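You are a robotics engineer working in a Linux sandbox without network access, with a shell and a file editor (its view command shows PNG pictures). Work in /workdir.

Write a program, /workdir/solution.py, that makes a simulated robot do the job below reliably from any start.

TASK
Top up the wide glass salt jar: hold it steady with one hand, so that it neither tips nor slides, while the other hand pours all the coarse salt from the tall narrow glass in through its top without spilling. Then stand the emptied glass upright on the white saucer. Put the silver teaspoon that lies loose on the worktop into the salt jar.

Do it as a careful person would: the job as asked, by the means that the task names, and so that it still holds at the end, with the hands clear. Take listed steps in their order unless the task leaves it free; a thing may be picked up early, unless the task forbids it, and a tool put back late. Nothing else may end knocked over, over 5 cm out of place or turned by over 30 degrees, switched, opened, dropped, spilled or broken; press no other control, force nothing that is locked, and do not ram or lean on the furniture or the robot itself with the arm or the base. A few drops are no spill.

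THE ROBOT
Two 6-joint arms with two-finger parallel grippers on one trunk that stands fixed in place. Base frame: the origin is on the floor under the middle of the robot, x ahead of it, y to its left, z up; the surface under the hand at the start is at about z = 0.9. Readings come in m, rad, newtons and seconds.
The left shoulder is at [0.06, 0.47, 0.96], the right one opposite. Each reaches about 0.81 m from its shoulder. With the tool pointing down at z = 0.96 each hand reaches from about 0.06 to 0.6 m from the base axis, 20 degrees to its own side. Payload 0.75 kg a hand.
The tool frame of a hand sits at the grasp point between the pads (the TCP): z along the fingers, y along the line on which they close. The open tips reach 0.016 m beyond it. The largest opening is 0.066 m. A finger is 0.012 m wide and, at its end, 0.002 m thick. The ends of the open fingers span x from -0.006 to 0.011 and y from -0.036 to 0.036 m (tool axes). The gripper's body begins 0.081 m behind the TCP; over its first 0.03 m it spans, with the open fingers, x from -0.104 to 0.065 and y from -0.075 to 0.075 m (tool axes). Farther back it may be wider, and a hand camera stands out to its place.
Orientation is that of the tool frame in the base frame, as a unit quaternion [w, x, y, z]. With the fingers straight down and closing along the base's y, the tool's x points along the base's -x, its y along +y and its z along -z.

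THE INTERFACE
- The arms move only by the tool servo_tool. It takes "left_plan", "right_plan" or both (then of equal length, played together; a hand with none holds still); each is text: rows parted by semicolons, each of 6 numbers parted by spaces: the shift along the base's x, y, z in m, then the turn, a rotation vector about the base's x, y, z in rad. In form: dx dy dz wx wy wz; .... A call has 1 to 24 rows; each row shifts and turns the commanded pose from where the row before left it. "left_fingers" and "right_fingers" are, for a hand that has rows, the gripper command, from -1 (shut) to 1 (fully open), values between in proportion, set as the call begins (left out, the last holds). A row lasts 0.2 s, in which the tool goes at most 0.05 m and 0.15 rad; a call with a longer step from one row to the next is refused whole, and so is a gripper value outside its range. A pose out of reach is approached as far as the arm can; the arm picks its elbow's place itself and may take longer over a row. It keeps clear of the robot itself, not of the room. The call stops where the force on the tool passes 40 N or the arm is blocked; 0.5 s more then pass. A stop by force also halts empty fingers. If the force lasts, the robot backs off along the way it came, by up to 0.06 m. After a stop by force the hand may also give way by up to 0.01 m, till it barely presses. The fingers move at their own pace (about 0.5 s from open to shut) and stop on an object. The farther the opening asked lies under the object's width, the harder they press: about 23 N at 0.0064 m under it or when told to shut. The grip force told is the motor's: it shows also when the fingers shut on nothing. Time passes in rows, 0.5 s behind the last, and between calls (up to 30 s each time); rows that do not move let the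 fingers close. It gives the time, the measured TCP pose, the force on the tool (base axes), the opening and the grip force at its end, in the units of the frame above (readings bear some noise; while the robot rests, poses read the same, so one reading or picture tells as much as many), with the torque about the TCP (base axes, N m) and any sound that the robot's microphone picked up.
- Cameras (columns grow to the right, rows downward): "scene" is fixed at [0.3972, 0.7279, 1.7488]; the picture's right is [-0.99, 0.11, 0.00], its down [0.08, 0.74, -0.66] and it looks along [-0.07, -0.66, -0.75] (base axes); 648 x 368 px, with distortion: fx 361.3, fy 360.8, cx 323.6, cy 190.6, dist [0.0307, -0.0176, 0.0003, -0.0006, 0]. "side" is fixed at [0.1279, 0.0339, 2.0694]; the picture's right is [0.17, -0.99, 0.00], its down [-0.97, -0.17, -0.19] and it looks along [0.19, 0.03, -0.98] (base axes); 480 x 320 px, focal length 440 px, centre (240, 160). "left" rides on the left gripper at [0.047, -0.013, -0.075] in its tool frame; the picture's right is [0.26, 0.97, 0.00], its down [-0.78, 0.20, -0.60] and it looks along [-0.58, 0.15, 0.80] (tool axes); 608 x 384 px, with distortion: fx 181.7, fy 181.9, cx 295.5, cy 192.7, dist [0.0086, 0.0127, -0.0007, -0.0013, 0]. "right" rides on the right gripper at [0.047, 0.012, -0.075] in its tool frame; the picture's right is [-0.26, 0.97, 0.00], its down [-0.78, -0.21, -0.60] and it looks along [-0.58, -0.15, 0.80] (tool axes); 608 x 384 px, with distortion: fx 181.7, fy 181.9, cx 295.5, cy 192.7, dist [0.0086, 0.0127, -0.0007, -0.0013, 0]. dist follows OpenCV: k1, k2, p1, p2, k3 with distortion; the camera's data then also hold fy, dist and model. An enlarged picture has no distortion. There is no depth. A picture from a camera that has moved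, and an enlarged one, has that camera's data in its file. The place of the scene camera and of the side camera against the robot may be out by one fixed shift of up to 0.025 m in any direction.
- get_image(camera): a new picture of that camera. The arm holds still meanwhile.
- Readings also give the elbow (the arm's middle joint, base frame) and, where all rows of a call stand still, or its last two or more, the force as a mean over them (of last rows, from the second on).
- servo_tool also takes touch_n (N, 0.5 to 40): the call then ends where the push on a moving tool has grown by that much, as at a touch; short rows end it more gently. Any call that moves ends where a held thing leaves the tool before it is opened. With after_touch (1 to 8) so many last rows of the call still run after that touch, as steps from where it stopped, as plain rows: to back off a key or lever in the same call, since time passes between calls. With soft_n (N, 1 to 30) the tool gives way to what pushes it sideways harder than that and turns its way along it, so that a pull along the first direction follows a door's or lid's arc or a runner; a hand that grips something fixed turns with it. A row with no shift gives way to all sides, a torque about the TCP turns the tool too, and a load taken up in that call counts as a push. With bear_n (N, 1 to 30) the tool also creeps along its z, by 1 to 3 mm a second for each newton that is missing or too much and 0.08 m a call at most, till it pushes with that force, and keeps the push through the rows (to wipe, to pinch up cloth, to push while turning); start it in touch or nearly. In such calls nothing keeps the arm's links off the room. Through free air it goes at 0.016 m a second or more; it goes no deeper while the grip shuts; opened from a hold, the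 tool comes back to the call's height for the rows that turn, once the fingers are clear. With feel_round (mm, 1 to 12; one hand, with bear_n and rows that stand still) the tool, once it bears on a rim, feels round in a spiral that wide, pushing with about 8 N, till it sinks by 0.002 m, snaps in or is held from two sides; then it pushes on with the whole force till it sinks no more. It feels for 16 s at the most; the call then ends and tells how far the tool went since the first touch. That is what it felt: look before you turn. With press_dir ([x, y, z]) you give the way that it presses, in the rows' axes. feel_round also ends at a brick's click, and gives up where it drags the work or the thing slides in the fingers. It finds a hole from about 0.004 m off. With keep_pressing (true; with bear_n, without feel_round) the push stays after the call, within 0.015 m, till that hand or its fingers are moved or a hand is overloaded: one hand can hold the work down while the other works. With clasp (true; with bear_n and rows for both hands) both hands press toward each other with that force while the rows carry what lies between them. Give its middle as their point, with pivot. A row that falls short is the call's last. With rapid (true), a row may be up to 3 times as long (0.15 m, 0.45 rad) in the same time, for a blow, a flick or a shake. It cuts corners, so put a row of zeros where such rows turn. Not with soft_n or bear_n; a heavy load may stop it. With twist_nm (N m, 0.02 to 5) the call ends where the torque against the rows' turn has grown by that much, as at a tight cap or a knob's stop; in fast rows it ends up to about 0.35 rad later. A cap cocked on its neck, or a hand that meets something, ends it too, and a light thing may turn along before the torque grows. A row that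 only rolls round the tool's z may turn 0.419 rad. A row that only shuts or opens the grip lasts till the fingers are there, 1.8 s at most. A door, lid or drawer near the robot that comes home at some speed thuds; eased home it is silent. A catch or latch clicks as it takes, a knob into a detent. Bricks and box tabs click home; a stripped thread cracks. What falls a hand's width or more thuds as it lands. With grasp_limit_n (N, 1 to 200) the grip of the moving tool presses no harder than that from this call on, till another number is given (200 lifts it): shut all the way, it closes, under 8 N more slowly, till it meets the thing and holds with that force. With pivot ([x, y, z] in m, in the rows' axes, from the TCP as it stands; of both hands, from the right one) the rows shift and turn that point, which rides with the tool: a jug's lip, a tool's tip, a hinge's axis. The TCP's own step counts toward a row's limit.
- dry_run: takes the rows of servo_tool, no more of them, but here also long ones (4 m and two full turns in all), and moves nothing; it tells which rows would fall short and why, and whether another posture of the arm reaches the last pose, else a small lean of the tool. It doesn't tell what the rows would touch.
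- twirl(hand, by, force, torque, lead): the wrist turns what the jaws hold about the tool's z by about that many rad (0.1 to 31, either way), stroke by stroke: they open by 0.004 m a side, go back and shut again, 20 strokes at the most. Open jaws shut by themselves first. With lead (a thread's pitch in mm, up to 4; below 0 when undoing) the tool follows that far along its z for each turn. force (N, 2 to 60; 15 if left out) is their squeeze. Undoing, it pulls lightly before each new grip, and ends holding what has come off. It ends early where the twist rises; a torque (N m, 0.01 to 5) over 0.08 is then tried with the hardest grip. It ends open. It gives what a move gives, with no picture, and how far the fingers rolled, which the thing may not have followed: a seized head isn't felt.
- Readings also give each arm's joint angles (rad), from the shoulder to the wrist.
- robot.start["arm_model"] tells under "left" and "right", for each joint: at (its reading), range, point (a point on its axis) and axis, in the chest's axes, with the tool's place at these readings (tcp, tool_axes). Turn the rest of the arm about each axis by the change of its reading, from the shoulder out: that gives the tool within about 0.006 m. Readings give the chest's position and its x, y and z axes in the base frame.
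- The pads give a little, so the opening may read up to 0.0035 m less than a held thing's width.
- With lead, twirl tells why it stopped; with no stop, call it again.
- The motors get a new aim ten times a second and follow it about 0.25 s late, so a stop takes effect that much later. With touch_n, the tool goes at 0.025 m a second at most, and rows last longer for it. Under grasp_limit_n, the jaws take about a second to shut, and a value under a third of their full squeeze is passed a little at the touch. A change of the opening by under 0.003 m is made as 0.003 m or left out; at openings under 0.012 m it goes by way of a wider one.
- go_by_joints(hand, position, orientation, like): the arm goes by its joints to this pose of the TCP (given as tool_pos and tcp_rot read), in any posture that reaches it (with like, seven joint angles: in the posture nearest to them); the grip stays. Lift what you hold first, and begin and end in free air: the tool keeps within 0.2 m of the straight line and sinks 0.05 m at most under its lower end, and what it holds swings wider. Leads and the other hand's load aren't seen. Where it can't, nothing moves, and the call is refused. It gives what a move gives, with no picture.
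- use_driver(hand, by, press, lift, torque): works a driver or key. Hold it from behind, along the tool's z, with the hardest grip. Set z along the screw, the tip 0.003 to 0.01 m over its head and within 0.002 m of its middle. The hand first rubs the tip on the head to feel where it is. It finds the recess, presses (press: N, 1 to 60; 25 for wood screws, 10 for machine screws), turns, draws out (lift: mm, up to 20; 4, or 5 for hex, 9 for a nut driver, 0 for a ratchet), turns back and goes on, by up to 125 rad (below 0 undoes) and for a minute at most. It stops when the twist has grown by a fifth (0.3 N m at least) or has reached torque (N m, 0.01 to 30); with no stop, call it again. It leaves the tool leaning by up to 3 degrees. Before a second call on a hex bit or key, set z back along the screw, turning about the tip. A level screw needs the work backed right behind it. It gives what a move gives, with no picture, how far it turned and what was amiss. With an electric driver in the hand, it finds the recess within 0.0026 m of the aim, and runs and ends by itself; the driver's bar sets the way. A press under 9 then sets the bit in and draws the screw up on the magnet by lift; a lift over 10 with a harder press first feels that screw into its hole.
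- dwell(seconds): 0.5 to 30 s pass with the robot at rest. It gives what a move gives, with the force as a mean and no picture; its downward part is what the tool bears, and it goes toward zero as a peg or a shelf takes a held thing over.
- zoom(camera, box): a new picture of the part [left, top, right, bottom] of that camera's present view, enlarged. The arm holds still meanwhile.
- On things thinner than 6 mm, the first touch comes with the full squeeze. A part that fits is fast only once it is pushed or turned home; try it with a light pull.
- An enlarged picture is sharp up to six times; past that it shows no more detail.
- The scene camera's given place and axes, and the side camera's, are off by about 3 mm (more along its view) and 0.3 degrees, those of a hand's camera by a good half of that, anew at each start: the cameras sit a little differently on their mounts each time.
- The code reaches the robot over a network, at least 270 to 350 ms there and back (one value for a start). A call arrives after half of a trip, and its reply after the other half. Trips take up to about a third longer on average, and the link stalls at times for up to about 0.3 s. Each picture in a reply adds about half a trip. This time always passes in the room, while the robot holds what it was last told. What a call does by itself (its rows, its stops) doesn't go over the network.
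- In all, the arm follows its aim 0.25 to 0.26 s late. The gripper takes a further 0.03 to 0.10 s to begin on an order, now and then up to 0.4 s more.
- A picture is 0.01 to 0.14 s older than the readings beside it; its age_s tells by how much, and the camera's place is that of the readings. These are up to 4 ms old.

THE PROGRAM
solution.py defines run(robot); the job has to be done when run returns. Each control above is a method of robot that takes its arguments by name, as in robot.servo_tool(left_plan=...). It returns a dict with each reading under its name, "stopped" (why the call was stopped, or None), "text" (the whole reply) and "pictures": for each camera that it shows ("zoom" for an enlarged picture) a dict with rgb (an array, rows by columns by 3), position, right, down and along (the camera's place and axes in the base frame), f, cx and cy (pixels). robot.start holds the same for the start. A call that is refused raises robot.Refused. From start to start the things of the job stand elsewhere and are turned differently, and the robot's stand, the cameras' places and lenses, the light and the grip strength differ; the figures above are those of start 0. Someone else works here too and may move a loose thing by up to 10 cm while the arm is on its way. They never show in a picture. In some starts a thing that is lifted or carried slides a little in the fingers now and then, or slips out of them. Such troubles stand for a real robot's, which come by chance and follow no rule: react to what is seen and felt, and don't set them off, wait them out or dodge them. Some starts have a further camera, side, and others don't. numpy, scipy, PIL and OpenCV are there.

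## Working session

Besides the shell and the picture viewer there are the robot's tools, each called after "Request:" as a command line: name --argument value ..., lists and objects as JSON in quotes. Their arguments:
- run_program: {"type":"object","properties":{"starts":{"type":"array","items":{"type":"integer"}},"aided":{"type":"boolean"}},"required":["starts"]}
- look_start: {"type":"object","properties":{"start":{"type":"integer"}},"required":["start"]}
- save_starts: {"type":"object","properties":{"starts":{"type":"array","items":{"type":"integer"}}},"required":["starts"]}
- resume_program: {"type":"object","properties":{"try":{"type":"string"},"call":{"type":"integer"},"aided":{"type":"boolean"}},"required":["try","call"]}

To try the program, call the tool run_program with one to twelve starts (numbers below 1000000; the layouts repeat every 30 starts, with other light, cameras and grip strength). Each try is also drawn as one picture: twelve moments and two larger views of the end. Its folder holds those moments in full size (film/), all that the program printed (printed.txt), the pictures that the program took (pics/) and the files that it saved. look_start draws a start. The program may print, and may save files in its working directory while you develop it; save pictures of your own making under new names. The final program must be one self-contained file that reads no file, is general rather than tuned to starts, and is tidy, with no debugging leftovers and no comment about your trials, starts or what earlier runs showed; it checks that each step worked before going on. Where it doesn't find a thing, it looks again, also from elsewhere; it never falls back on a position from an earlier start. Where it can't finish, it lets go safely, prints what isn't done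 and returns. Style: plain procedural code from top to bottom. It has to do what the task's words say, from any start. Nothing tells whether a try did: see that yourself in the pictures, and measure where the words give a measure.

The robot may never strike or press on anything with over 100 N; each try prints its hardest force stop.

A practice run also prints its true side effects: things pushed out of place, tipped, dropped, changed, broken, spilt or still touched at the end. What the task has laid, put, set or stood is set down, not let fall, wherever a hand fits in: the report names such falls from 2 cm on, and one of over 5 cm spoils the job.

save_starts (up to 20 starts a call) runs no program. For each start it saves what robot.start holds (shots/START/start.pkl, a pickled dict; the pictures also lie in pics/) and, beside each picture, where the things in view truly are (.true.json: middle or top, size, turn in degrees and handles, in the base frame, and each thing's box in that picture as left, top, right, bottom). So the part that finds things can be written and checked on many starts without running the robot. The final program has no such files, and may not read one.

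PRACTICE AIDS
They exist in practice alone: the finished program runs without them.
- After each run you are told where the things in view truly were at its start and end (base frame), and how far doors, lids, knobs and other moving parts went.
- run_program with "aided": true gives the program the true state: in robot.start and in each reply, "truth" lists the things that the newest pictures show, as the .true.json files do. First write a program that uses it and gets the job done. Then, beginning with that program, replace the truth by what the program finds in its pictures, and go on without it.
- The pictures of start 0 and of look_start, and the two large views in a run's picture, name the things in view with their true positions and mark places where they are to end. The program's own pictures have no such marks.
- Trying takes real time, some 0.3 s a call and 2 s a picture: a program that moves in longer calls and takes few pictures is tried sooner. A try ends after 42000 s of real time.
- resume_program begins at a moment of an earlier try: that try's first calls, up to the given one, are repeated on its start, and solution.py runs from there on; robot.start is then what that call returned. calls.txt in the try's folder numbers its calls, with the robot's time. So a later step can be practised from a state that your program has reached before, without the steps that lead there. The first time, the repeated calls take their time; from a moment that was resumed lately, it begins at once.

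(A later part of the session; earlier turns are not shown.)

```bash
cd /workdir; cat parts/55_move.py parts/60_plan.py parts/65_spoon.py
```

```text
# ---------------------------------------------------------------- moving

# How far each joint trails its aim, and how far the arm's weight pulls it off: at no reach, and more for each metre.
FRICTION = np.array([[0.003, 0.002, 0.003, 0.003, 0.005, 0.003], [0, 0.038, 0.016, 0, 0, 0]])
SAG = np.array([[0, 0.018, -0.005, 0, 0, 0], [0, -0.09, 0, 0, 0, 0]])
TOUCH = 12                                  # newtons of push that friction does not explain


def take_readings(world, reply):
    for hand in HANDS:
        arm = world["arm"][hand]
        world["joints"][hand] = np.array(reply[hand + "_joint angles"])[arm["used"]] * arm["sense"]
        world["opening"][hand] = reply[hand + "_opening"]
        world["push"][hand] = reply[hand + "_contact_force"][2]


def true_joints(world, hand):
    return world["joints"][hand] + world["calibration"][OFFSETS[hand]]


def tool_pose(world, hand):
    return forward(world["arm"][hand], true_joints(world, hand))[2:]


def steps_between(arm, joints):
    """Shift and turn of the tool from each posture to the next."""
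    _, _, tcp, axes = forward(arm, joints)
    return np.hstack([np.diff(tcp, axis=0), to_rotvec(axes[1:] @ np.swapaxes(axes[:-1], -1, -2))])


def rows_needed(steps):
    return np.maximum(np.linalg.norm(steps[:, :3], axis=1) / 0.045, np.linalg.norm(steps[:, 3:], axis=1) / 0.14)


def play_rows(robot, world, hand, rows, **options):
    """Send rows to the servo, in as many calls as it takes; False if one was cut short."""
    for part in np.array_split(rows, -(-len(rows) // 24)):
        plan = "; ".join(" ".join(f"{value:.6f}" for value in row) for row in part)
        reply = robot.servo_tool(**{hand + "_plan": plan}, **options)
        take_readings(world, reply)
        world["stop"] = reply["stopped"] or ""
        if world["stop"] or "out of reach" in reply["text"]:
            world["aim"][hand] = world["joints"][hand]
            return False
    return True


def aim_along(robot, world, hand, aims):
    """Take the joints' aim through these values; False if the arm was stopped."""
    steps = steps_between(world["arm"][hand], np.vstack([world["aim"][hand], aims]))
    parts = np.maximum(np.ceil(rows_needed(steps)), 1).astype(int)
    world["aim"][hand] = aims[-1]
    return play_rows(robot, world, hand, np.repeat(steps / parts[:, None], parts, axis=0))


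def softness(world, hand, joints):
    """Friction and sag of the joints in these postures, with what has been learnt about the sag."""
    arm = world["arm"][hand]
    reach = np.linalg.norm((forward(arm, joints)[1] - arm["shoulder"])[..., :2], axis=-1, keepdims=True)
    return FRICTION[0] + reach * FRICTION[1], SAG[0] + reach * SAG[1] + world["sag"][hand]


def lead_through(robot, world, hand, path, pace, boldness):
    """Move through postures, as they are read, leading each joint by a share of its friction."""
    length = rows_needed(steps_between(world["arm"][hand], path))
    along = np.r_[0, np.cumsum(np.maximum(length, np.abs(np.diff(path, axis=0)).max(1) / 0.2) + 1e-6)]
    count = int(np.ceil(along[-1] / pace)) + 2
    speeds = np.minimum(np.minimum(np.arange(count), np.arange(count)[::-1]) + 1, 3)
    marks = np.r_[0, np.cumsum(speeds)] * along[-1] / speeds.sum()
    path = np.array([np.interp(marks, along, joint) for joint in path.T]).T
    friction, sag = softness(world, hand, path)
    aims, lead = [], (world["aim"][hand] - path[0] - sag[0]) / friction[0]
    for i in range(1, len(path)):
        lead = np.clip(lead + 6 * (path[i] - path[i - 1]) / friction[i],
                       np.minimum(lead, -boldness), np.maximum(lead, boldness))
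        aims.append(path[i] + sag[i] + lead * friction[i])
    if not aim_along(robot, world, hand, aims + aims[-1:]):
        return False
    moved = np.abs(path[-1] - path[0])
    missed = aims[-1] - world["joints"][hand] - sag[-1] - np.sign(lead) * friction[-1]
    missed *= (np.abs(lead) > 0.99) & (moved > 0.01)
    credible = 0.006 + 0.1 * moved.max()
    world["sag"][hand] = np.clip(world["sag"][hand] + np.clip(missed, -credible, credible), -0.06, 0.06)
    return True


def unbroken(path):
    """Whether all postures of a path are in reach, with no flip of the wrist between them."""
    return np.abs(np.diff(path, axis=-2)).max((-1, -2)) < 1.1


def follow(robot, world, hand, path, pace=0.7, boldness=1.0):
    """Move through a list of true postures; False if that can't be done or the arm was stopped.

    A stretched arm that is stopped by force goes on more slowly, since friction alone can cause that.
    """
    path = np.vstack([true_joints(world, hand), path]) - world["calibration"][OFFSETS[hand]]
    for slowing in (1, 0.6, 0.4, 0.4):
        if unbroken(path) and lead_through(robot, world, hand, path, slowing * pace, boldness):
            return True
        now = world["joints"][hand]
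        if not unbroken(path) or "force" not in world["stop"] or now[2] - world["arm"][hand]["bend"] > STRETCHED:
            break
        detours = np.linalg.norm(path[:-1] - now, axis=1) + np.linalg.norm(path[1:] - now, axis=1)
        path = np.vstack([now, path[1 + (detours - np.linalg.norm(np.diff(path, axis=0), axis=1)).argmin():]])
    return False


def settle(robot, world, hand, pose, within):
    """Take out what is left between the tool and a pose close by."""
    for boldness in (0.4, 0.6, 0.8):
        if np.linalg.norm(tool_pose(world, hand)[0] - pose[0]) < within:
            break
        if not follow(robot, world, hand, inverse(world["arm"][hand], *pose), boldness=boldness):
            return False
    return True


def relax(robot, world, hand):
    """Take the lead off the joints, so that the arm rests where it is and does not creep."""
    joints = world["joints"][hand]
    return aim_along(robot, world, hand, [joints + softness(world, hand, joints)[1]])


def go_straight(robot, world, hand, pose, pace=0.35, within=np.inf):
    """Move the tool in a straight line; False if that is out of reach or the arm was stopped."""
    position, axes = tool_pose(world, hand)
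    share = np.linspace(0, 1, 13)[1:, None]
    path = inverse(world["arm"][hand], position + share * (pose[0] - position),
                   from_rotvec(share * to_rotvec(pose[1] @ axes.T)) @ axes)
    return follow(robot, world, hand, path, pace) and settle(robot, world, hand, pose, within)


def raised(pose, height):
    return pose[0] + height * UP, pose[1]


def shift_aim(robot, world, hand, height):
    arm = world["arm"][hand]
    aim = inverse(arm, *raised(forward(arm, world["aim"][hand])[2:], height))
    return unbroken([world["aim"][hand], aim]) and aim_along(robot, world, hand, [aim])


def sink_to_touch(robot, world, hand, pose, gap, step=0.002):
    """Sink toward a pose, the last `gap` in small steps, till the hand touches down; False if it doesn't.

    It has touched when it stalls with more push than the joints' friction takes up; it then eases off.
    """
    if not go_straight(robot, world, hand, raised(pose, gap), 0.15):
        return False
    heights = [tool_pose(world, hand)[0][2]]
    while len(heights) < 30 and heights[-1] > pose[0][2] - 0.02 and shift_aim(robot, world, hand, -step):
        heights.append(tool_pose(world, hand)[0][2])
        if len(heights) > 2 and heights[-3] - heights[-1] < 0.6 * step and world["push"][hand] > TOUCH:
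            return shift_aim(robot, world, hand, 1.7 * step)
    return False


def set_fingers(robot, world, hand, opening, force=200):
    options = {hand + "_fingers": float(np.clip(2 * opening / OPEN - 1, -1, 1)), "grasp_limit_n": force}
    play_rows(robot, world, hand, np.zeros((1, 6)), **options)
    return world["opening"][hand]


def risk(world, hand, joints):
    """Cost of postures that carry a thing out over the worktop's edge, or tilt the glass while it has salt in it."""
    _, _, tcp, axes = forward(world["arm"][hand], joints)
    cost = over_edge(tcp) * (len(world["load"][hand]) > 0)
    if world["holding"][hand] == "glass" and not world["poured"]:
        cost += np.exp((0.45 - axes[..., 2, :] @ world["grip"][hand][1][:, 2]) / 0.06)
    return np.minimum(np.nan_to_num(cost), 100)


def find_route(world, hand, start, goal, postures, spread):
    """A smooth and clear path between two settings, which `postures` turns into joint angles; or None."""
    share = np.linspace(0, 1, 26)[:, None]
    blend = np.hstack([(1 - share)**3, 3 * share * (1 - share)**2, 3 * share**2 * (1 - share), share**3])
    best = np.array([start, (2 * start + goal) / 3, (start + 2 * goal) / 3, goal])
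    random, free = np.random.default_rng(0), np.linspace(0, 1, 60)[:, None, None] * np.array([0, 1, 1, 0])[:, None]
    for scales in ((1, 1), (2, 2, 2, 1), (3, 3, 3, 3, 2, 1)):
        for scale in scales + (0.6, 0.3, 0.15):
            curves = best + scale * spread * free * random.normal(size=(60, 4, len(start)))
            paths = postures(blend @ curves)
            cost = effort(world, hand, paths, world["opening"][hand], 0.02, load=world["load"][hand])
            cost += risk(world, hand, paths)
            steps = np.nan_to_num(np.linalg.norm(np.diff(paths, axis=1) * [1, 1, 1, 0.4, 0.4, 0.3], axis=-1), nan=1)
            total = (steps * (1 + cost[:, 1:] + cost[:, :-1])).sum(1) + 1e3 * (steps > 0.3).sum(1)
            best, path, worst = curves[total.argmin()], paths[total.argmin()], cost[total.argmin()]
        if total.min() < 1e3 and worst.max() < max(6, 1.2 * worst[[0, -1]].max()):
            return path


def route_to(world, hand, pose):
    """Any clear path of a hand to a pose; or None."""
    joints = inverse(world["arm"][hand], *pose)
    if np.isfinite(joints).all():
        return find_route(world, hand, true_joints(world, hand), joints, lambda settings: settings,
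                          np.array([0.3, 0.5, 0.5, 0.3, 0.5, 0.2]))


def travel(robot, world, hand, pose):
    """Take a hand to a pose by any clear way; False if there is none or the arm was stopped."""
    path = route_to(world, hand, pose)
    return path is not None and follow(robot, world, hand, path)


# ---------------------------------------------------------------- planning the pour

SIDE_GRASPS = ((6 * DEG, 0.077), (12 * DEG, 0.067), (18 * DEG, 0.057), (24 * DEG, 0.051))  # tool's pitch and height
GRASP_AHEAD = 0.004                         # the glass's axis lies this far beyond the TCP
STAND_OFF = 0.08                            # a hand pauses this far before what it takes
RIM_OPENING = 0.034
CAMERA = np.array([0.047, 0, -0.075])       # a hand's camera, in its tool's frame
PINCH_RADIUS = 0.0565                       # fingers that shut here leave the jar in its place
HEADINGS = np.arange(-90, 150, 7.5) * DEG
NOBODY = (np.full((1, 3), 9.0), np.zeros(1))

# The pour: tilt of the glass, its lip's distance before the jar's axis and height over the jar's rim.
POUR = np.array([[1, 0.095, 0.032], [20, 0.078, 0.047], [40, 0.05, 0.056], [55, 0.033, 0.053], [70, 0.027, 0.042],
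                 [85, 0.025, 0.03], [100, 0.024, 0.02], [115, 0.022, 0.016], [130, 0.02, 0.018],
                 [141, 0.02, 0.02], [151, 0.02, 0.022]]) * [DEG, 1, 1]


def side_grip(pitch, height, roll=0.0):
    """Pose of the glass's foot in the frame of a tool that has taken it from the side."""
    axes = tool_axes(0.0, pitch, roll)
    return -height * axes[2] + [0, 0, GRASP_AHEAD], axes.T


def glass_balls(grip):
    rings = [np.c_[(radius - size) * heading_vector(np.arange(count) * 2 * np.pi / count) + height * UP, [size] * count]
             for radius, height, size, count in ((GLASS_FOOT, 0.006, 0.008, 6), (0.028, 0.035, 0.028, 1),
                                                 (0.029, 0.07, 0.029, 1), (0.03, 0.096, 0.03, 1),
                                                 (GLASS_RADIUS, 0.119, 0.008, 8))]
    balls = np.vstack(rings)
    return np.c_[carry_points(grip, balls[:, :3]), balls[:, 3]]


def tool_for(grip, place, axes):
    """The tool pose that brings a gripped thing to this pose."""
    tool = axes @ grip[1].T
    return place - tool @ grip[0], tool


def backed_off(pose, distance):
    return pose[0] - distance * pose[1][..., 2], pose[1]


def pour_poses(jar, heading, side, dip, short):
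    """Poses of the glass as it rolls to one side about an axis that dips below `heading`.

    The lip keeps `short` of the jar's middle, on the hand's side, which saves reach.
    """
    tilt, back, rise = POUR.T[:, :, None]
    roll = side * np.arccos((np.cos(tilt[:, 0]) - np.sin(dip)**2) / np.cos(dip)**2)
    axes = about(2, heading) @ about(1, dip) @ about(0, roll) @ about(1, -dip)
    mouth = axes[..., 2]
    toward = mouth * [1, 1, 0] / np.sin(tilt)
    lip = jar - back * toward + short[..., None] * (0.4 * toward - heading_vector(heading)) + (JAR_HEIGHT + rise) * UP
    return lip - GLASS_RADIUS * (np.cos(tilt) * toward - np.sin(tilt) * UP) - GLASS_HEIGHT * mouth, axes


def posture_distance(one, other):
    return np.nan_to_num((((one - other) * [1, 1, 1, 0.6, 0.5, 0.3])**2).sum(-1), nan=1e4)


def misgiving(world, hand, joints):
    """Cost of postures like those in which a hand has already failed to take hold of something."""
    return sum(2.5 * np.exp(-posture_distance(joints, missed) / 0.06) for missed in world["missed"][hand])


def cheapest(options, limit):
    fair = [option for option in options if option["cost"] < limit]
    return min(fair, key=lambda option: option["cost"], default=None)


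def without(world, name):
    return {**world, "things": {key: thing for key, thing in world["things"].items() if key != name}}


def side_approaches(world, grip, foot):
    """Cost and posture, for each of HEADINGS, of the open right hand round a glass that stands at `foot`."""
    pose = tool_for(grip, foot, about(2, HEADINGS))
    line = [backed_off(pose, distance)[0] for distance in np.linspace(0, STAND_OFF, 4)]
    joints = inverse(world["arm"]["right"], np.array(line), pose[1])
    cost = effort(without(world, "glass"), "right", joints, OPEN, other=NOBODY).max(0)
    return cost + 3 * posture_distance(joints[0], joints[-1]) + misgiving(world, "right", joints[0]), joints[0]


def pour_options(world, grip, other=NOBODY):
    """Ways to pour with this grip, with their cost, the later way to the saucer included."""
    ways = combinations(HEADINGS, [-1, 1], np.array([-8, 0, 7, 13]) * DEG, [0, 0.014, 0.026])
    poses = pour_poses(world["things"]["jar"][0], *ways.T[:, :, None])
    joints = inverse(world["arm"]["right"], *tool_for(grip, *poses))
    cost = effort(without(world, "glass"), "right", joints, 2 * GLASS_FOOT, load=glass_balls(grip), other=other).max(1)
    cost += posture_distance(joints[:, 1:], joints[:, :-1]).sum(1) + (ways[:, 3] / 0.015)**2 + 1e4 * ~unbroken(joints)
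    cost += 1.5 * over_edge(poses[0]).max(1)
    placing, at_saucer = side_approaches(world, grip, world["things"]["saucer"][0] + SAUCER_WELL * UP)
    cost += (placing + 0.2 * posture_distance(joints[:, :1], at_saucer)).min(1)
    return ways, joints, cost


def off_rim(pose, share=1):
    """The pose from which the hand comes down on the jar's rim, or a share of the way to it."""
    return pose[0] + share * 0.027 * (UP - pose[1][..., 2]), pose[1]


def rim_holds(world):
    """Left-hand poses that pinch the jar's rim, with the way in as postures, and their cost.

    Those cost more from which the hand's camera would see the rim edge on.
    """
    azimuth, sense, pitch, roll = combinations(np.arange(24) * 15 * DEG, [-1, 1],
                                               np.array([35, 45, 60, 75, 90]) * DEG, [0, np.pi]).T
    heading = azimuth + sense * np.pi / 2
    position = (world["things"]["jar"][0] + (JAR_HEIGHT - 0.004) * UP + PINCH_RADIUS * heading_vector(azimuth)
                + 0.008 * np.cos(pitch)[:, None] * heading_vector(heading))
    axes = tool_axes(heading, pitch, roll)
    joints = inverse(world["arm"]["left"], *off_rim((position, axes), np.array([0, 0.5, 1])[:, None, None]))
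    cost = effort(world, "left", joints, 0.03, touching=["jar"], other=NOBODY).max(0) + np.cos(pitch)**2
    cost += np.clip(120 * (0.055 - (axes @ CAMERA)[:, 2]), 0, None) + misgiving(world, "left", joints[0])
    good = cost < 20
    return position[good], axes[good], joints[:, good], cost[good]


def choose_pour(world, options):
    """Of several ways to pour, the best one that leaves room for a hand on the rim."""
    position, axes, joints, hold_cost = rim_holds(world)
    centres, radii = arm_balls(world["arm"]["left"], joints[0], 0.01)
    best = None
    for option in sorted(options, key=lambda option: option["cost"])[:60]:
        if option["cost"] > 30 or not len(position):
            break
        swept = arm_balls(world["arm"]["right"], option["postures"], OPEN, glass_balls(option["grip"]))
        gap = (ball_gaps(centres, *swept) - radii).min(-1)
        cost = option["cost"] + hold_cost + np.exp((0.02 - gap) / 0.008)
        if cost.min() < (best["cost"] if best else 30):
            best = {**option, "cost": cost.min(), "hold": (position[cost.argmin()], axes[cost.argmin()])}
    return best


def plan_hold(world):
    """The best pour with the glass as it is gripped, together with a hold of the jar; or None."""
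    grip, now = world["grip"]["right"], true_joints(world, "right")
    return choose_pour(world, [{"cost": cost + 0.3 * posture_distance(joints[0], now), "grip": grip, "postures": joints}
                               for _, joints, cost in zip(*pour_options(world, grip))])


def plan_grasp(world):
    """The best grasp of the glass that also allows a pour and a hold of the jar; or None."""
    options = []
    for pitch, height in SIDE_GRASPS:
        grip = side_grip(pitch, height)
        taking, at_glass = side_approaches(world, grip, world["things"]["glass"][0])
        for _, joints, cost in zip(*pour_options(world, grip)):
            total = cost + taking + 0.3 * posture_distance(joints[0], at_glass) - 5 * (pitch - 24 * DEG)
            options.append({"cost": total.min(), "grip": grip, "postures": joints,
                            "axes": about(2, HEADINGS[total.argmin()])})
    return choose_pour(world, options)


def plan_regrasp(world):
    """The best grasp of the emptied glass with which it can be stood on the saucer; or None."""
    options = []
    for pitch, height in SIDE_GRASPS:
        grip = side_grip(pitch, height)
        taking, _ = side_approaches(world, grip, world["things"]["glass"][0])
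        placing, _ = side_approaches(world, grip, world["things"]["saucer"][0] + SAUCER_WELL * UP)
        options.append({"cost": taking.min() + placing.min(), "grip": grip,
                        "axes": about(2, HEADINGS[taking.argmin()])})
    return cheapest(options, 30)


def plan_pour(world, stage=None):
    """The best way to pour and its postures; or None.  With `stage`, one that goes on from the present posture."""
    ways, joints, cost = pour_options(world, world["grip"]["right"], None)
    apart = posture_distance(joints[:, stage or 0], true_joints(world, "right"))
    cost += 0.3 * apart if stage is None else np.where(apart < 0.1, 30 * apart, 1e4)
    if cost.min() < 40:
        return ways[cost.argmin()], joints[cost.argmin()]


def plan_glass_rest(world, grip, near):
    """An open spot near a place, on which the gripped glass can be stood and taken anew: its cost and place."""
    spots = combinations(np.arange(0.34, 0.59, 0.04), np.arange(-0.38, 0.07, 0.04), [TOP])
    spots = np.vstack([[np.clip(near[0], 0.34, 0.62), near[1], TOP], spots])
    for name, room in (("jar", 0.13), ("saucer", 0.11), ("spoon", 0.11)):
        if name in world["things"]:
            spots = spots[np.linalg.norm(spots - world["things"][name][0], axis=1) > room]
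    cost = sum(side_approaches(world, each, spots[:, None])[0].min(1) for each in (grip, side_grip(*SIDE_GRASPS[-1])))
    cost += 30 * np.linalg.norm((spots - near)[:, :2], axis=1)
    return cost.min(), spots[cost.argmin()]


def mouth_raised(pose):
    """The pose to which the fallen glass is lifted first, so that the salt runs back to its foot."""
    return pose[0] + 0.03 * UP, from_rotvec(35 * DEG * np.cross(pose[1][..., 2], UP)) @ pose[1]


def plan_righting(world):
    """The best grasp of the fallen glass with which it can be lifted and stood up; or None."""
    foot, axes = world["things"]["glass"]
    spun = axes @ about(2, np.arctan2(-axes[2, 1], -axes[2, 0]) + np.arange(-4, 5) * 8 * DEG)
    options = []
    for pitch, roll, height in combinations(np.arange(0, 57, 8) * DEG, [0, np.pi], [0.06, 0.075]):
        grip = side_grip(pitch, height, roll)
        pose, lifted = tool_for(grip, foot, spun), tool_for(grip, *mouth_raised((foot, spun)))
        joints = np.array([inverse(world["arm"]["right"], *each)
                           for each in (backed_off(pose, STAND_OFF), backed_off(pose, 0.04), pose, lifted)])
        cost = effort(without(world, "glass"), "right", joints, OPEN, other=NOBODY).max(0)
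        cost += 3 * posture_distance(joints[1:], joints[:-1]).sum(0) + 5 * spun[:, 2, 1]**2 + 5 * (pitch - 0.5)**2
        cost += misgiving(world, "right", joints[2])
        if cost.min() < 40:
            options.append({"cost": cost.min() + 100 * (height - 0.06) + plan_glass_rest(world, grip, foot)[0],
                            "grip": grip, "axes": spun[cost.argmin()]})
    return cheapest(options, 45)


# ---------------------------------------------------------------- planning the spoon's way

SPOON_OPENING = 0.03
AWKWARD = 20                                # a way into the jar that costs more calls for another grip
# Where along the spoon the fingers pinch, and their lean toward the bowl.
# At the handle's wide end, fingers that lean the other way would turn it over.
SPOON_GRIPS = [(along, lean * DEG) for along in (-0.04, -0.022, 0) for lean in (-30, -15, 4, 15, 30, 45)
               if lean > 0 or along > -0.03]
SALT_LEVEL = 0.02                           # the salt in the jar reaches at least this high
SPOON = np.array([[x, 0, 0.005, 0.006] for x in np.linspace(-0.062, 0.02, 9)]
                 + [[0.036, 0, 0.005, 0.011], [0.047, 0, 0.005, 0.014], [0.057, 0, 0.005, 0.011]])


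def spoon_grip(along, lean, roll=0.0):
    """Pose of the spoon in the frame of a tool that pinches it `along` from its middle, with the tips on the worktop.

    Fingers that lean toward the bowl grip best: they reach lowest where the tapering handle is widest.
    """
    axes = tool_axes(0.0, np.pi / 2 - lean, roll)
    tips = np.array([[-0.006, 0, 0.016], [0.011, 0, 0.016]]) @ axes.T
    position = [along, 0, 0] - tips[tips[:, 2].argmin()]
    return -position @ axes, axes.T


def spoon_balls(grip):
    return np.c_[carry_points(grip, SPOON[:, :3]), SPOON[:, 3]]


def spoon_in_jar(jar, floor, heading, slope, twist):
    """Poses of the spoon with its bowl's tip on a level inside the jar, close to the wall."""
    axes = about(2, heading) @ about(1, slope) @ about(0, twist)
    tip = jar + 0.04 * heading_vector(heading) + floor[:, None] * UP
    return tip - axes @ [SPOON_LENGTH / 2, 0, 0.004], axes


def best_way_in(world, grip):
    """The best way to lay the gripped spoon on the salt: its cost, and the tool's pose over the jar and in it."""
    floor, heading, slope, twist = combinations(SALT_LEVEL + np.array([0, 0.012, 0.03]), np.arange(24) * 15 * DEG,
                                                np.array([35, 45, 55, 65]) * DEG, np.arange(-2, 3) * 20 * DEG).T
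    position, axes = tool_for(grip, *spoon_in_jar(world["things"]["jar"][0], floor, heading, slope, twist))
    line = position + np.linspace(0, JAR_HEIGHT + 0.025 - floor, 5)[..., None] * UP
    cost = effort(world, "left", inverse(world["arm"]["left"], line, axes), 0.02, load=spoon_balls(grip)).max(0)
    cost += 4 * (slope - 35 * DEG) + twist**2 + 200 * (floor - SALT_LEVEL)
    best = cost.argmin()
    return cost[best], (line[-1, best], axes[best]), (position[best], axes[best])


def spoon_approaches(world, grip, pose, margin=0.012):
    """Cost of the left hand's way down to a spoon that lies at each pose."""
    position, axes = tool_for(grip, *pose)
    joints = inverse(world["arm"]["left"], position + np.array([0, 0.03, 0.06])[:, None, None] * UP, axes)
    cost = effort(world, "left", joints, SPOON_OPENING, margin, touching=["worktop"]).max(0)
    return cost + misgiving(world, "left", joints[0])


def plan_spoon(world):
    """The best grip on the spoon, if possible one with which it can be laid into the jar; or None."""
    options = []
    for (along, lean), roll in itertools.product(SPOON_GRIPS, (0, np.pi)):
        grip = spoon_grip(along, lean, roll)
        cost = spoon_approaches(world, grip, world["things"]["spoon"])[0]
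        if cost < 15:
            cost += lean**2 + 2 * (lean < 0) + 20 * along + min(best_way_in(world, grip)[0], AWKWARD)
            options.append((cost, grip))
    return min(options, key=lambda option: option[0], default=(0, None))[1]


def plan_spoon_rest(world):
    """The tool pose that lays the gripped spoon down in the open, where it is easy to take again."""
    spots = standing(combinations(np.arange(0.34, 0.55, 0.04), np.arange(0, 0.41, 0.04), np.arange(12) * 30 * DEG))
    grip = world["grip"]["left"]
    position, axes = tool_for(grip, *spots)
    cost = spoon_approaches(world, grip, spots) + spoon_approaches(world, spoon_grip(-0.04, 15 * DEG), spots, 0.03)
    cost += 5 * np.linalg.norm(position - tool_pose(world, "left")[0], axis=1)
    for name in set(TUBES) & set(world["things"]):
        cost += 1e3 * (np.linalg.norm(spots[0] - world["things"][name][0], axis=1) < TUBES[name][1] + 0.1)
    return position[cost.argmin()], axes[cost.argmin()]
```

```bash
cd /workdir; cat parts/80_job.py parts/85_spoonjob.py
```

```text
# ---------------------------------------------------------------- taking and leaving things

GRIPPED = {"glass": (0.044, 0.062), "spoon": (0.0005, 0.017), "jar": (0.002, 0.018)}    # the fingers' opening


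def holds(world, hand, name):
    return world["holding"][hand] == name and GRIPPED[name][0] < world["opening"][hand] < GRIPPED[name][1]


def held_pose(world, hand):
    """Pose of the thing that a hand has gripped."""
    position, axes = tool_pose(world, hand)
    return position + axes @ world["grip"][hand][0], axes @ world["grip"][hand][1]


def note_grip(world, hand, pose):
    """Note that the thing in a hand is at this pose."""
    position, axes = tool_pose(world, hand)
    grip = (pose[0] - position) @ axes, axes.T @ pose[1]
    world["grip"][hand] = grip
    world["load"][hand] = glass_balls(grip) if world["holding"][hand] == "glass" else spoon_balls(grip)


def come_to(robot, world, hand, name, pose):
    """Bring a hand to a pose close before a thing; False unless the thing is still there."""
    before = world["things"][name]
    if not travel(robot, world, hand, pose):
        return False
    world["way out"][hand] = pose
    shots = look_round(robot, world, [hand])
    return not has_moved(before, world["things"][name]) and close_look(world, shots[0], name)


def grip_thing(robot, world, hand, name):
    """Shut the fingers on the glass or the spoon, which that brings midway between them."""
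    set_fingers(robot, world, hand, 0)
    place, axes = world["things"][name]
    across = np.cross(UP, np.cross(tool_pose(world, hand)[1][:, 1], UP))
    world["holding"][hand] = name
    note_grip(world, hand, (place + across * (across @ (tool_pose(world, hand)[0] - place)), axes))
    if not holds(world, hand, name):
        return False
    del world["things"][name]
    return True


def let_go(robot, world, hand):
    """Open the fingers and draw the hand straight back."""
    name = world["holding"][hand]
    if name:
        set_fingers(robot, world, hand, {"glass": OPEN, "jar": RIM_OPENING, "spoon": 0.024}[name])
    world["holding"][hand], world["load"][hand] = None, NO_LOAD
    if hand in world["way out"]:
        go_straight(robot, world, hand, world["way out"].pop(hand), 0.3)


# ---------------------------------------------------------------- the glass and the jar

def take_glass(robot, world, plan):
    """Grip the glass from the side."""
    def grasp(distance):
        return backed_off(tool_for(plan["grip"], *world["things"]["glass"]), distance)

    if plan is None:
        return False
    world["things"]["glass"] = world["things"]["glass"][0], plan["axes"]
    set_fingers(robot, world, "right", OPEN)
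    if not come_to(robot, world, "right", "glass", grasp(STAND_OFF)):
        return False
    return (go_straight(robot, world, "right", grasp(0.05), within=0.003)
            and close_look(world, snap(robot, world, "right"), "glass")
            and go_straight(robot, world, "right", grasp(0.025), 0.2, 0.0025)
            and go_straight(robot, world, "right", grasp(0), 0.2, 0.003)
            and close_look(world, snap(robot, world, "right"), "glass")
            and settle(robot, world, "right", grasp(0), 0.003)
            and grip_thing(robot, world, "right", "glass"))


def grip_height(world):
    """How far above its foot the glass is gripped."""
    place, axes = world["grip"]["right"]
    return -place @ axes[:, 2]


def well_gripped(world):
    return holds(world, "right", "glass") and grip_height(world) < 0.095


def see_grip(world, shot):
    """Note how a shot shows the glass in the fingers, where it may have slid along its axis or swung."""
    (place, axes), height = held_pose(world, "right"), grip_height(world)

    def poses(settings):
        swung = axes @ about(1, settings[..., 3]) @ about(0, settings[..., 4])
        pinch = place + (settings[..., :3] * [1, 1, 0] + height * UP) @ axes.T
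        return pinch - swung[..., 2] * (height + settings[..., 2:3]), swung

    def fit(settings, reach):
        doubt = np.minimum(np.linalg.norm(settings * [4, 4, 4, 0.2, 0.2], axis=-1), 0.12)
        return glass_fit(world, shot, poses(settings), reach) - doubt

    settings = combinations(np.arange(-11, 8) * 0.003, [0], np.arange(-0.021, GLASS_HEIGHT + 0.01 - height, 0.003),
                            np.arange(-11, 12) * 4 * DEG, [0])
    setting, score = best_of(fit, settings, [0.001, 0.0005, 0.001, 0.02, 0.012], 0.004)
    if score > SEEN:
        note_grip(world, "right", poses(setting))


def check_grip(robot, world):
    """Look how the glass sits in the fingers; return the shot, or None if the glass is gone."""
    shot = snap(robot, world, "right")
    if holds(world, "right", "glass"):
        see_grip(world, shot)
        return shot


def shows_salt(world, shot):
    """Whether the lower part of the held glass is filled with grains, whose edges run in all directions."""
    section = combinations(np.linspace(-0.02, 0.02, 80), [-0.008], np.linspace(0.013, 0.037, 48))[:, [1, 0, 2]]
    pixels = to_pixels(shot, camera_pose(world, shot), carry_points(held_pose(world, "right"), section))
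    across, along = np.gradient(sample(cv2.GaussianBlur(shot["light"], (0, 0), 1), pixels).reshape(80, 48))
    strength, direction = np.tanh(np.hypot(across, along) / 0.015)**2, 2 * np.arctan2(across, along)
    edges, cosine, sine = (cv2.GaussianBlur(strength * part, (0, 0), 6)
                           for part in (1, np.cos(direction), np.sin(direction)))
    return np.percentile(edges - np.hypot(cosine, sine), 20) > 0.5


def carry_glass(robot, world, foot, heading):
    """Carry the glass till it is upright with its foot at this place; False if it slides or slips out on the way."""
    def postures(settings):
        axes = about(2, settings[..., 3]) @ about(1, settings[..., 4]) @ about(0, settings[..., 5])
        return inverse(arm, *tool_for(world["grip"]["right"], settings[..., :3], axes))

    def goes_along(path):
        length = rows_needed(steps_between(arm, path)).sum()
        return all(follow(robot, world, "right", stretch, 0.5) and check_grip(robot, world)
                   and abs(grip_height(world) - height) < 0.015
                   for stretch in np.array_split(path[1:], min(int(length / 1.5) + 1, len(path) - 1)))

    arm, height = world["arm"]["right"], grip_height(world)
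    world["way out"].pop("right", None)
    lacking = TOP + 0.022 - held_pose(world, "right")[0][2]
    if lacking > 0.004:
        lifted = raised(tool_pose(world, "right"), lacking)
        if not (go_straight(robot, world, "right", lifted, within=0.01) and check_grip(robot, world)):
            return False
    place, axes = held_pose(world, "right")
    start, goal = np.r_[place, Rotation.from_matrix(axes).as_euler("ZYX")], np.r_[foot, heading, 0, 0]
    path = find_route(world, "right", start, goal, postures, np.array([0.08, 0.08, 0.1, 0.3, 0.2, 0]))
    if path is None:
        path = route_to(world, "right", tool_for(world["grip"]["right"], foot, about(2, heading)))
    return path is not None and goes_along(path)


def hold_jar(robot, world):
    """Pinch the jar's rim with the left hand, where that leaves room for the pour."""
    plan = plan_hold(world)
    if plan is None:
        return False
    offset, axes = plan["hold"][0] - world["things"]["jar"][0], plan["hold"][1]

    def hold(share):
        return off_rim((world["things"]["jar"][0] + offset, axes), share)

    set_fingers(robot, world, "left", RIM_OPENING)
    if not (come_to(robot, world, "left", "jar", hold(1))
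            and go_straight(robot, world, "left", hold(0.55), 0.25, 0.003)
            and close_look(world, snap(robot, world, "left"), "jar")
            and go_straight(robot, world, "left", hold(0), 0.2, 0.0025)
            and relax(robot, world, "left")):
        return False
    world["holding"]["left"] = "jar"
    set_fingers(robot, world, "left", 0, force=10)
    return holds(world, "left", "jar") and close_look(world, snap(robot, world, "left"), "jar")


def tip_glass(robot, world):
    """Tip the glass over the jar, aiming anew at each pause, and bring it upright again; True if that emptied it."""
    path, stage, emptied = None, 0, False
    for goal, pace in ((1, 0.5), (3, 0.5), (5, 0.5), (7, 0.15), (8, 0.15), (10, 0.25), (10, 0.25)):
        plan = plan_pour(world, stage)
        if plan is None or not holds(world, "left", "jar"):
            break
        path = plan[1]
        shot = follow(robot, world, "right", path[stage:goal + 1], pace) and check_grip(robot, world)
        if not (shot and well_gripped(world)):
            break
        stage = goal
        emptied = emptied or (stage == len(POUR) - 1 and not shows_salt(world, shot))
    if path is not None and well_gripped(world):
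        tilt = np.arccos(held_pose(world, "right")[1][2, 2])
        follow(robot, world, "right", path[:max(1, np.searchsorted(POUR[:, 0], tilt))][::-1], 0.5)
    return emptied


def pour_salt(robot, world):
    """Take the glass, hold the jar, and pour till the glass is empty."""
    if not (holds(world, "right", "glass") or take_glass(robot, world, plan_grasp(world))):
        return False
    plan = (holds(world, "left", "jar") or hold_jar(robot, world)) and plan_pour(world)
    if not plan:
        return False
    foot = pour_poses(world["things"]["jar"][0], *plan[0][:, None])[0][0]
    if not (carry_glass(robot, world, foot, plan[0][0]) and tip_glass(robot, world)):
        return False
    world["poured"] = True
    let_go(robot, world, "left")
    return True


def bring_glass_over(robot, world, foot):
    """Carry the glass till it hangs over a place to stand; return its heading there, or None."""
    cost, joints = side_approaches(world, world["grip"]["right"], foot)
    best = (cost + 0.3 * posture_distance(joints, true_joints(world, "right"))).argmin()
    if cost[best] < 40 and carry_glass(robot, world, foot + 0.035 * UP, HEADINGS[best]):
        return HEADINGS[best]


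def lower_glass(robot, world, foot, heading):
    """Lower the glass, which hangs over this place, till it stands."""
    pose = tool_for(world["grip"]["right"], foot, about(2, heading))
    return (go_straight(robot, world, "right", raised(pose, 0.025), within=0.0025)
            and sink_to_touch(robot, world, "right", pose, 0.01))


def leave_glass(robot, world, foot, heading):
    """Let go of the standing glass and draw the hand back."""
    world["things"]["glass"] = standing(np.r_[held_pose(world, "right")[0][:2], heading], foot[2])
    world["way out"]["right"] = backed_off(tool_pose(world, "right"), STAND_OFF)
    let_go(robot, world, "right")


def set_glass_down(robot, world):
    """Stand the gripped glass on an open part of the worktop."""
    _, foot = plan_glass_rest(world, world["grip"]["right"], held_pose(world, "right")[0])
    heading = bring_glass_over(robot, world, foot)
    if heading is not None and lower_glass(robot, world, foot, heading):
        leave_glass(robot, world, foot, heading)


def right_glass(robot, world):
    """Pick up the fallen glass, mouth first, and stand it on the worktop."""
    if take_glass(robot, world, plan_righting(world)):
        lifted = tool_for(world["grip"]["right"], *mouth_raised(held_pose(world, "right")))
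        if go_straight(robot, world, "right", lifted, 0.25) and check_grip(robot, world):
            set_glass_down(robot, world)


def glass_stands(robot, world):
    """Whether the glass just let go shows upright in its place, from where the hand is or else from higher up."""
    position, axes = tool_pose(world, "right")
    return close_look(world, snap(robot, world, "right"), "glass") or (
        go_straight(robot, world, "right", (position + 0.06 * UP, axes @ about(1, 20 * DEG)))
        and close_look(world, snap(robot, world, "right"), "glass"))


def stand_glass(robot, world):
    """Stand the emptied glass on the saucer."""
    watch(robot, world, "saucer")
    if not (holds(world, "right", "glass") or take_glass(robot, world, plan_regrasp(world))):
        return False
    well = world["things"]["saucer"][0] + SAUCER_WELL * UP
    heading = bring_glass_over(robot, world, well)
    if heading is None or not (still_there(robot, world, "saucer") and lower_glass(robot, world, well, heading)
                               and still_there(robot, world, "saucer")):
        return False
    leave_glass(robot, world, well, heading)
    if not glass_stands(robot, world) or np.linalg.norm(world["things"]["glass"][0] - well) > 0.02:
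        return False
    world["loose"] -= {"glass", "saucer"}
    go_to_viewpoint(robot, world, "right", PARKED)
    return True


# ---------------------------------------------------------------- the spoon

def take_spoon(robot, world):
    """Pinch the spoon's handle and lift it."""
    grip = plan_spoon(world)
    if grip is None:
        return False

    def grasp(height):
        return raised(tool_for(grip, *world["things"]["spoon"]), height)

    set_fingers(robot, world, "left", SPOON_OPENING)
    if not (come_to(robot, world, "left", "spoon", grasp(0.05))
            and go_straight(robot, world, "left", grasp(0.02), within=0.0025)
            and close_look(world, snap(robot, world, "left"), "spoon")
            and sink_to_touch(robot, world, "left", grasp(0), 0.007)
            and grip_thing(robot, world, "left", "spoon")):
        return False
    return go_straight(robot, world, "left", world["way out"].pop("left"), 0.25) and holds(world, "left", "spoon")


def set_spoon_down(robot, world):
    """Lay the gripped spoon on an open part of the worktop."""
    pose = plan_spoon_rest(world)
    if travel(robot, world, "left", raised(pose, 0.05)) and sink_to_touch(robot, world, "left", pose, 0.012):
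        place, axes = held_pose(world, "left")
        world["things"]["spoon"] = standing(np.r_[place[:2], heading_of(axes)])
        world["way out"]["left"] = raised(pose, 0.05)
        let_go(robot, world, "left")


def lay_spoon_in(robot, world):
    """Take the spoon, anew if the first grip is awkward, and lay it on the salt in the jar."""
    if not (holds(world, "left", "spoon") or take_spoon(robot, world)):
        return False
    cost, over, inside = best_way_in(world, world["grip"]["left"])
    if cost > AWKWARD + 2:
        set_spoon_down(robot, world)
        return False
    if not (travel(robot, world, "left", over) and still_there(robot, world, "jar")
            and settle(robot, world, "left", over, 0.003)):
        return False
    world["way out"]["left"] = over
    if not (go_straight(robot, world, "left", raised(inside, 0.03), 0.3, 0.004)
            and go_straight(robot, world, "left", inside, 0.12) and holds(world, "left", "spoon")):
        return False
    world["things"]["spoon"] = held_pose(world, "left")
    let_go(robot, world, "left")
    return True


def last_seen_in_jar(world):
    things = world["things"]
    return "spoon" in things and np.linalg.norm((things["spoon"][0] - things["jar"][0])[:2]) < JAR_RADIUS - JAR_WALL


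def put_spoon(robot, world):
    """Put the spoon into the jar, and see that it has not landed beside it."""
    if not (last_seen_in_jar(world) or lay_spoon_in(robot, world)):
        return False
    go_to_viewpoint(robot, world, "left", WATCHING)
    look_round(robot, world, ["left"])
    go_to_viewpoint(robot, world, "left", PARKED)
    look_round(robot, world)
    return last_seen_in_jar(world)


# ---------------------------------------------------------------- the job

ATTEMPTS = 7


def draw_back(robot, world):
    """Draw away each hand that holds nothing or is in the jar; True if a thing has slipped out of one."""
    slipped = False
    for hand in HANDS:
        name = world["holding"][hand]
        if name and holds(world, hand, name):
            if name == "spoon" and hand in world["way out"]:
                go_straight(robot, world, hand, world["way out"].pop(hand))
            continue
        if hand in world["way out"]:
            world["missed"][hand].append(true_joints(world, hand))
        if name and name not in world["things"]:
            place, axes = held_pose(world, hand)
            world["things"][name] = standing(np.r_[place[:2], heading_of(axes)])
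            world["way out"].setdefault(hand, backed_off(tool_pose(world, hand), STAND_OFF))
            slipped = True
        let_go(robot, world, hand)
    return slipped


def empty_hands(robot, world):
    """Set the glass or the spoon down on the worktop, and let go of the jar."""
    if holds(world, "right", "glass"):
        set_glass_down(robot, world)
    if holds(world, "left", "spoon"):
        set_spoon_down(robot, world)
    if world["holding"]["left"] == "jar":
        let_go(robot, world, "left")
        go_to_viewpoint(robot, world, "left", PARKED)
    draw_back(robot, world)


def recover(robot, world, thorough):
    """After a step went wrong: draw back, look again, and stand up the glass if it has fallen.

    If `thorough`, or if a thing has slipped out, the whole worktop is searched with empty hands.
    """
    thorough = draw_back(robot, world) or thorough
    if thorough or not (well_gripped(world) or holds(world, "left", "spoon")):
        empty_hands(robot, world)
    if thorough and not any(world["holding"].values()):
        shots = tour(robot, world, LOOKOUTS)
        find_things(world, shots + sum(picture_worktop(robot, world).values(), []))
    elif world["things"]:
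        look_round(robot, world, HANDS)
    if has_fallen(world, "glass"):
        right_glass(robot, world)


def new_world(start):
    world = {"arm": {hand: read_arm(start, hand) for hand in HANDS}, "joints": {}, "opening": {}, "push": {},
             "sag": dict.fromkeys(HANDS, np.zeros(6)), "calibration": np.zeros(len(CALIBRATION_SPREAD)), "survey": {},
             "things": {}, "loose": {"jar", "glass", "saucer", "spoon"}, "clutter": clutter_distances(True),
             "holding": dict.fromkeys(HANDS), "load": dict.fromkeys(HANDS, NO_LOAD),
             "missed": {hand: [] for hand in HANDS}, "poured": False, "stop": "", "grip": {}, "way out": {}}
    take_readings(world, start)
    world["aim"] = dict(world["joints"])
    world["overview"] = {camera: make_shot(world, camera, picture)
                         for camera, picture in start["pictures"].items() if camera not in HANDS}
    return world


def carry_out(robot, world, step, needs):
    """Try a step till it has worked; False if it doesn't."""
    for attempt in range(ATTEMPTS):
        try:
            if attempt and step is not survey:
                recover(robot, world, thorough=attempt % 3 == 0)
            at_hand = set(world["things"]) | set(world["holding"].values())
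            if set(needs) <= at_hand and not has_fallen(world, "glass") and step(robot, world):
                return True
        except robot.Refused as refusal:
            print("A call was refused:", refusal)
    return False


def run(robot):
    world = new_world(robot.start)
    steps = [(survey, (), "find the jar, the glass, the saucer and the teaspoon"),
             (pour_salt, ("glass", "jar", "saucer"), "pour the salt into the jar"),
             (stand_glass, ("glass", "saucer"), "stand the glass on the saucer"),
             (put_spoon, ("spoon", "jar"), "put the teaspoon into the jar")]
    while steps and carry_out(robot, world, *steps[0][:2]):
        steps.pop(0)
    if steps:
        draw_back(robot, world)
        empty_hands(robot, world)
        for hand in HANDS:
            if not world["holding"][hand]:
                go_to_viewpoint(robot, world, hand, PARKED)
        print("Not done:", "; ".join(step[2] for step in steps))
    else:
        print("Done: the salt is in the jar, the glass on the saucer and the teaspoon in the jar.")
```

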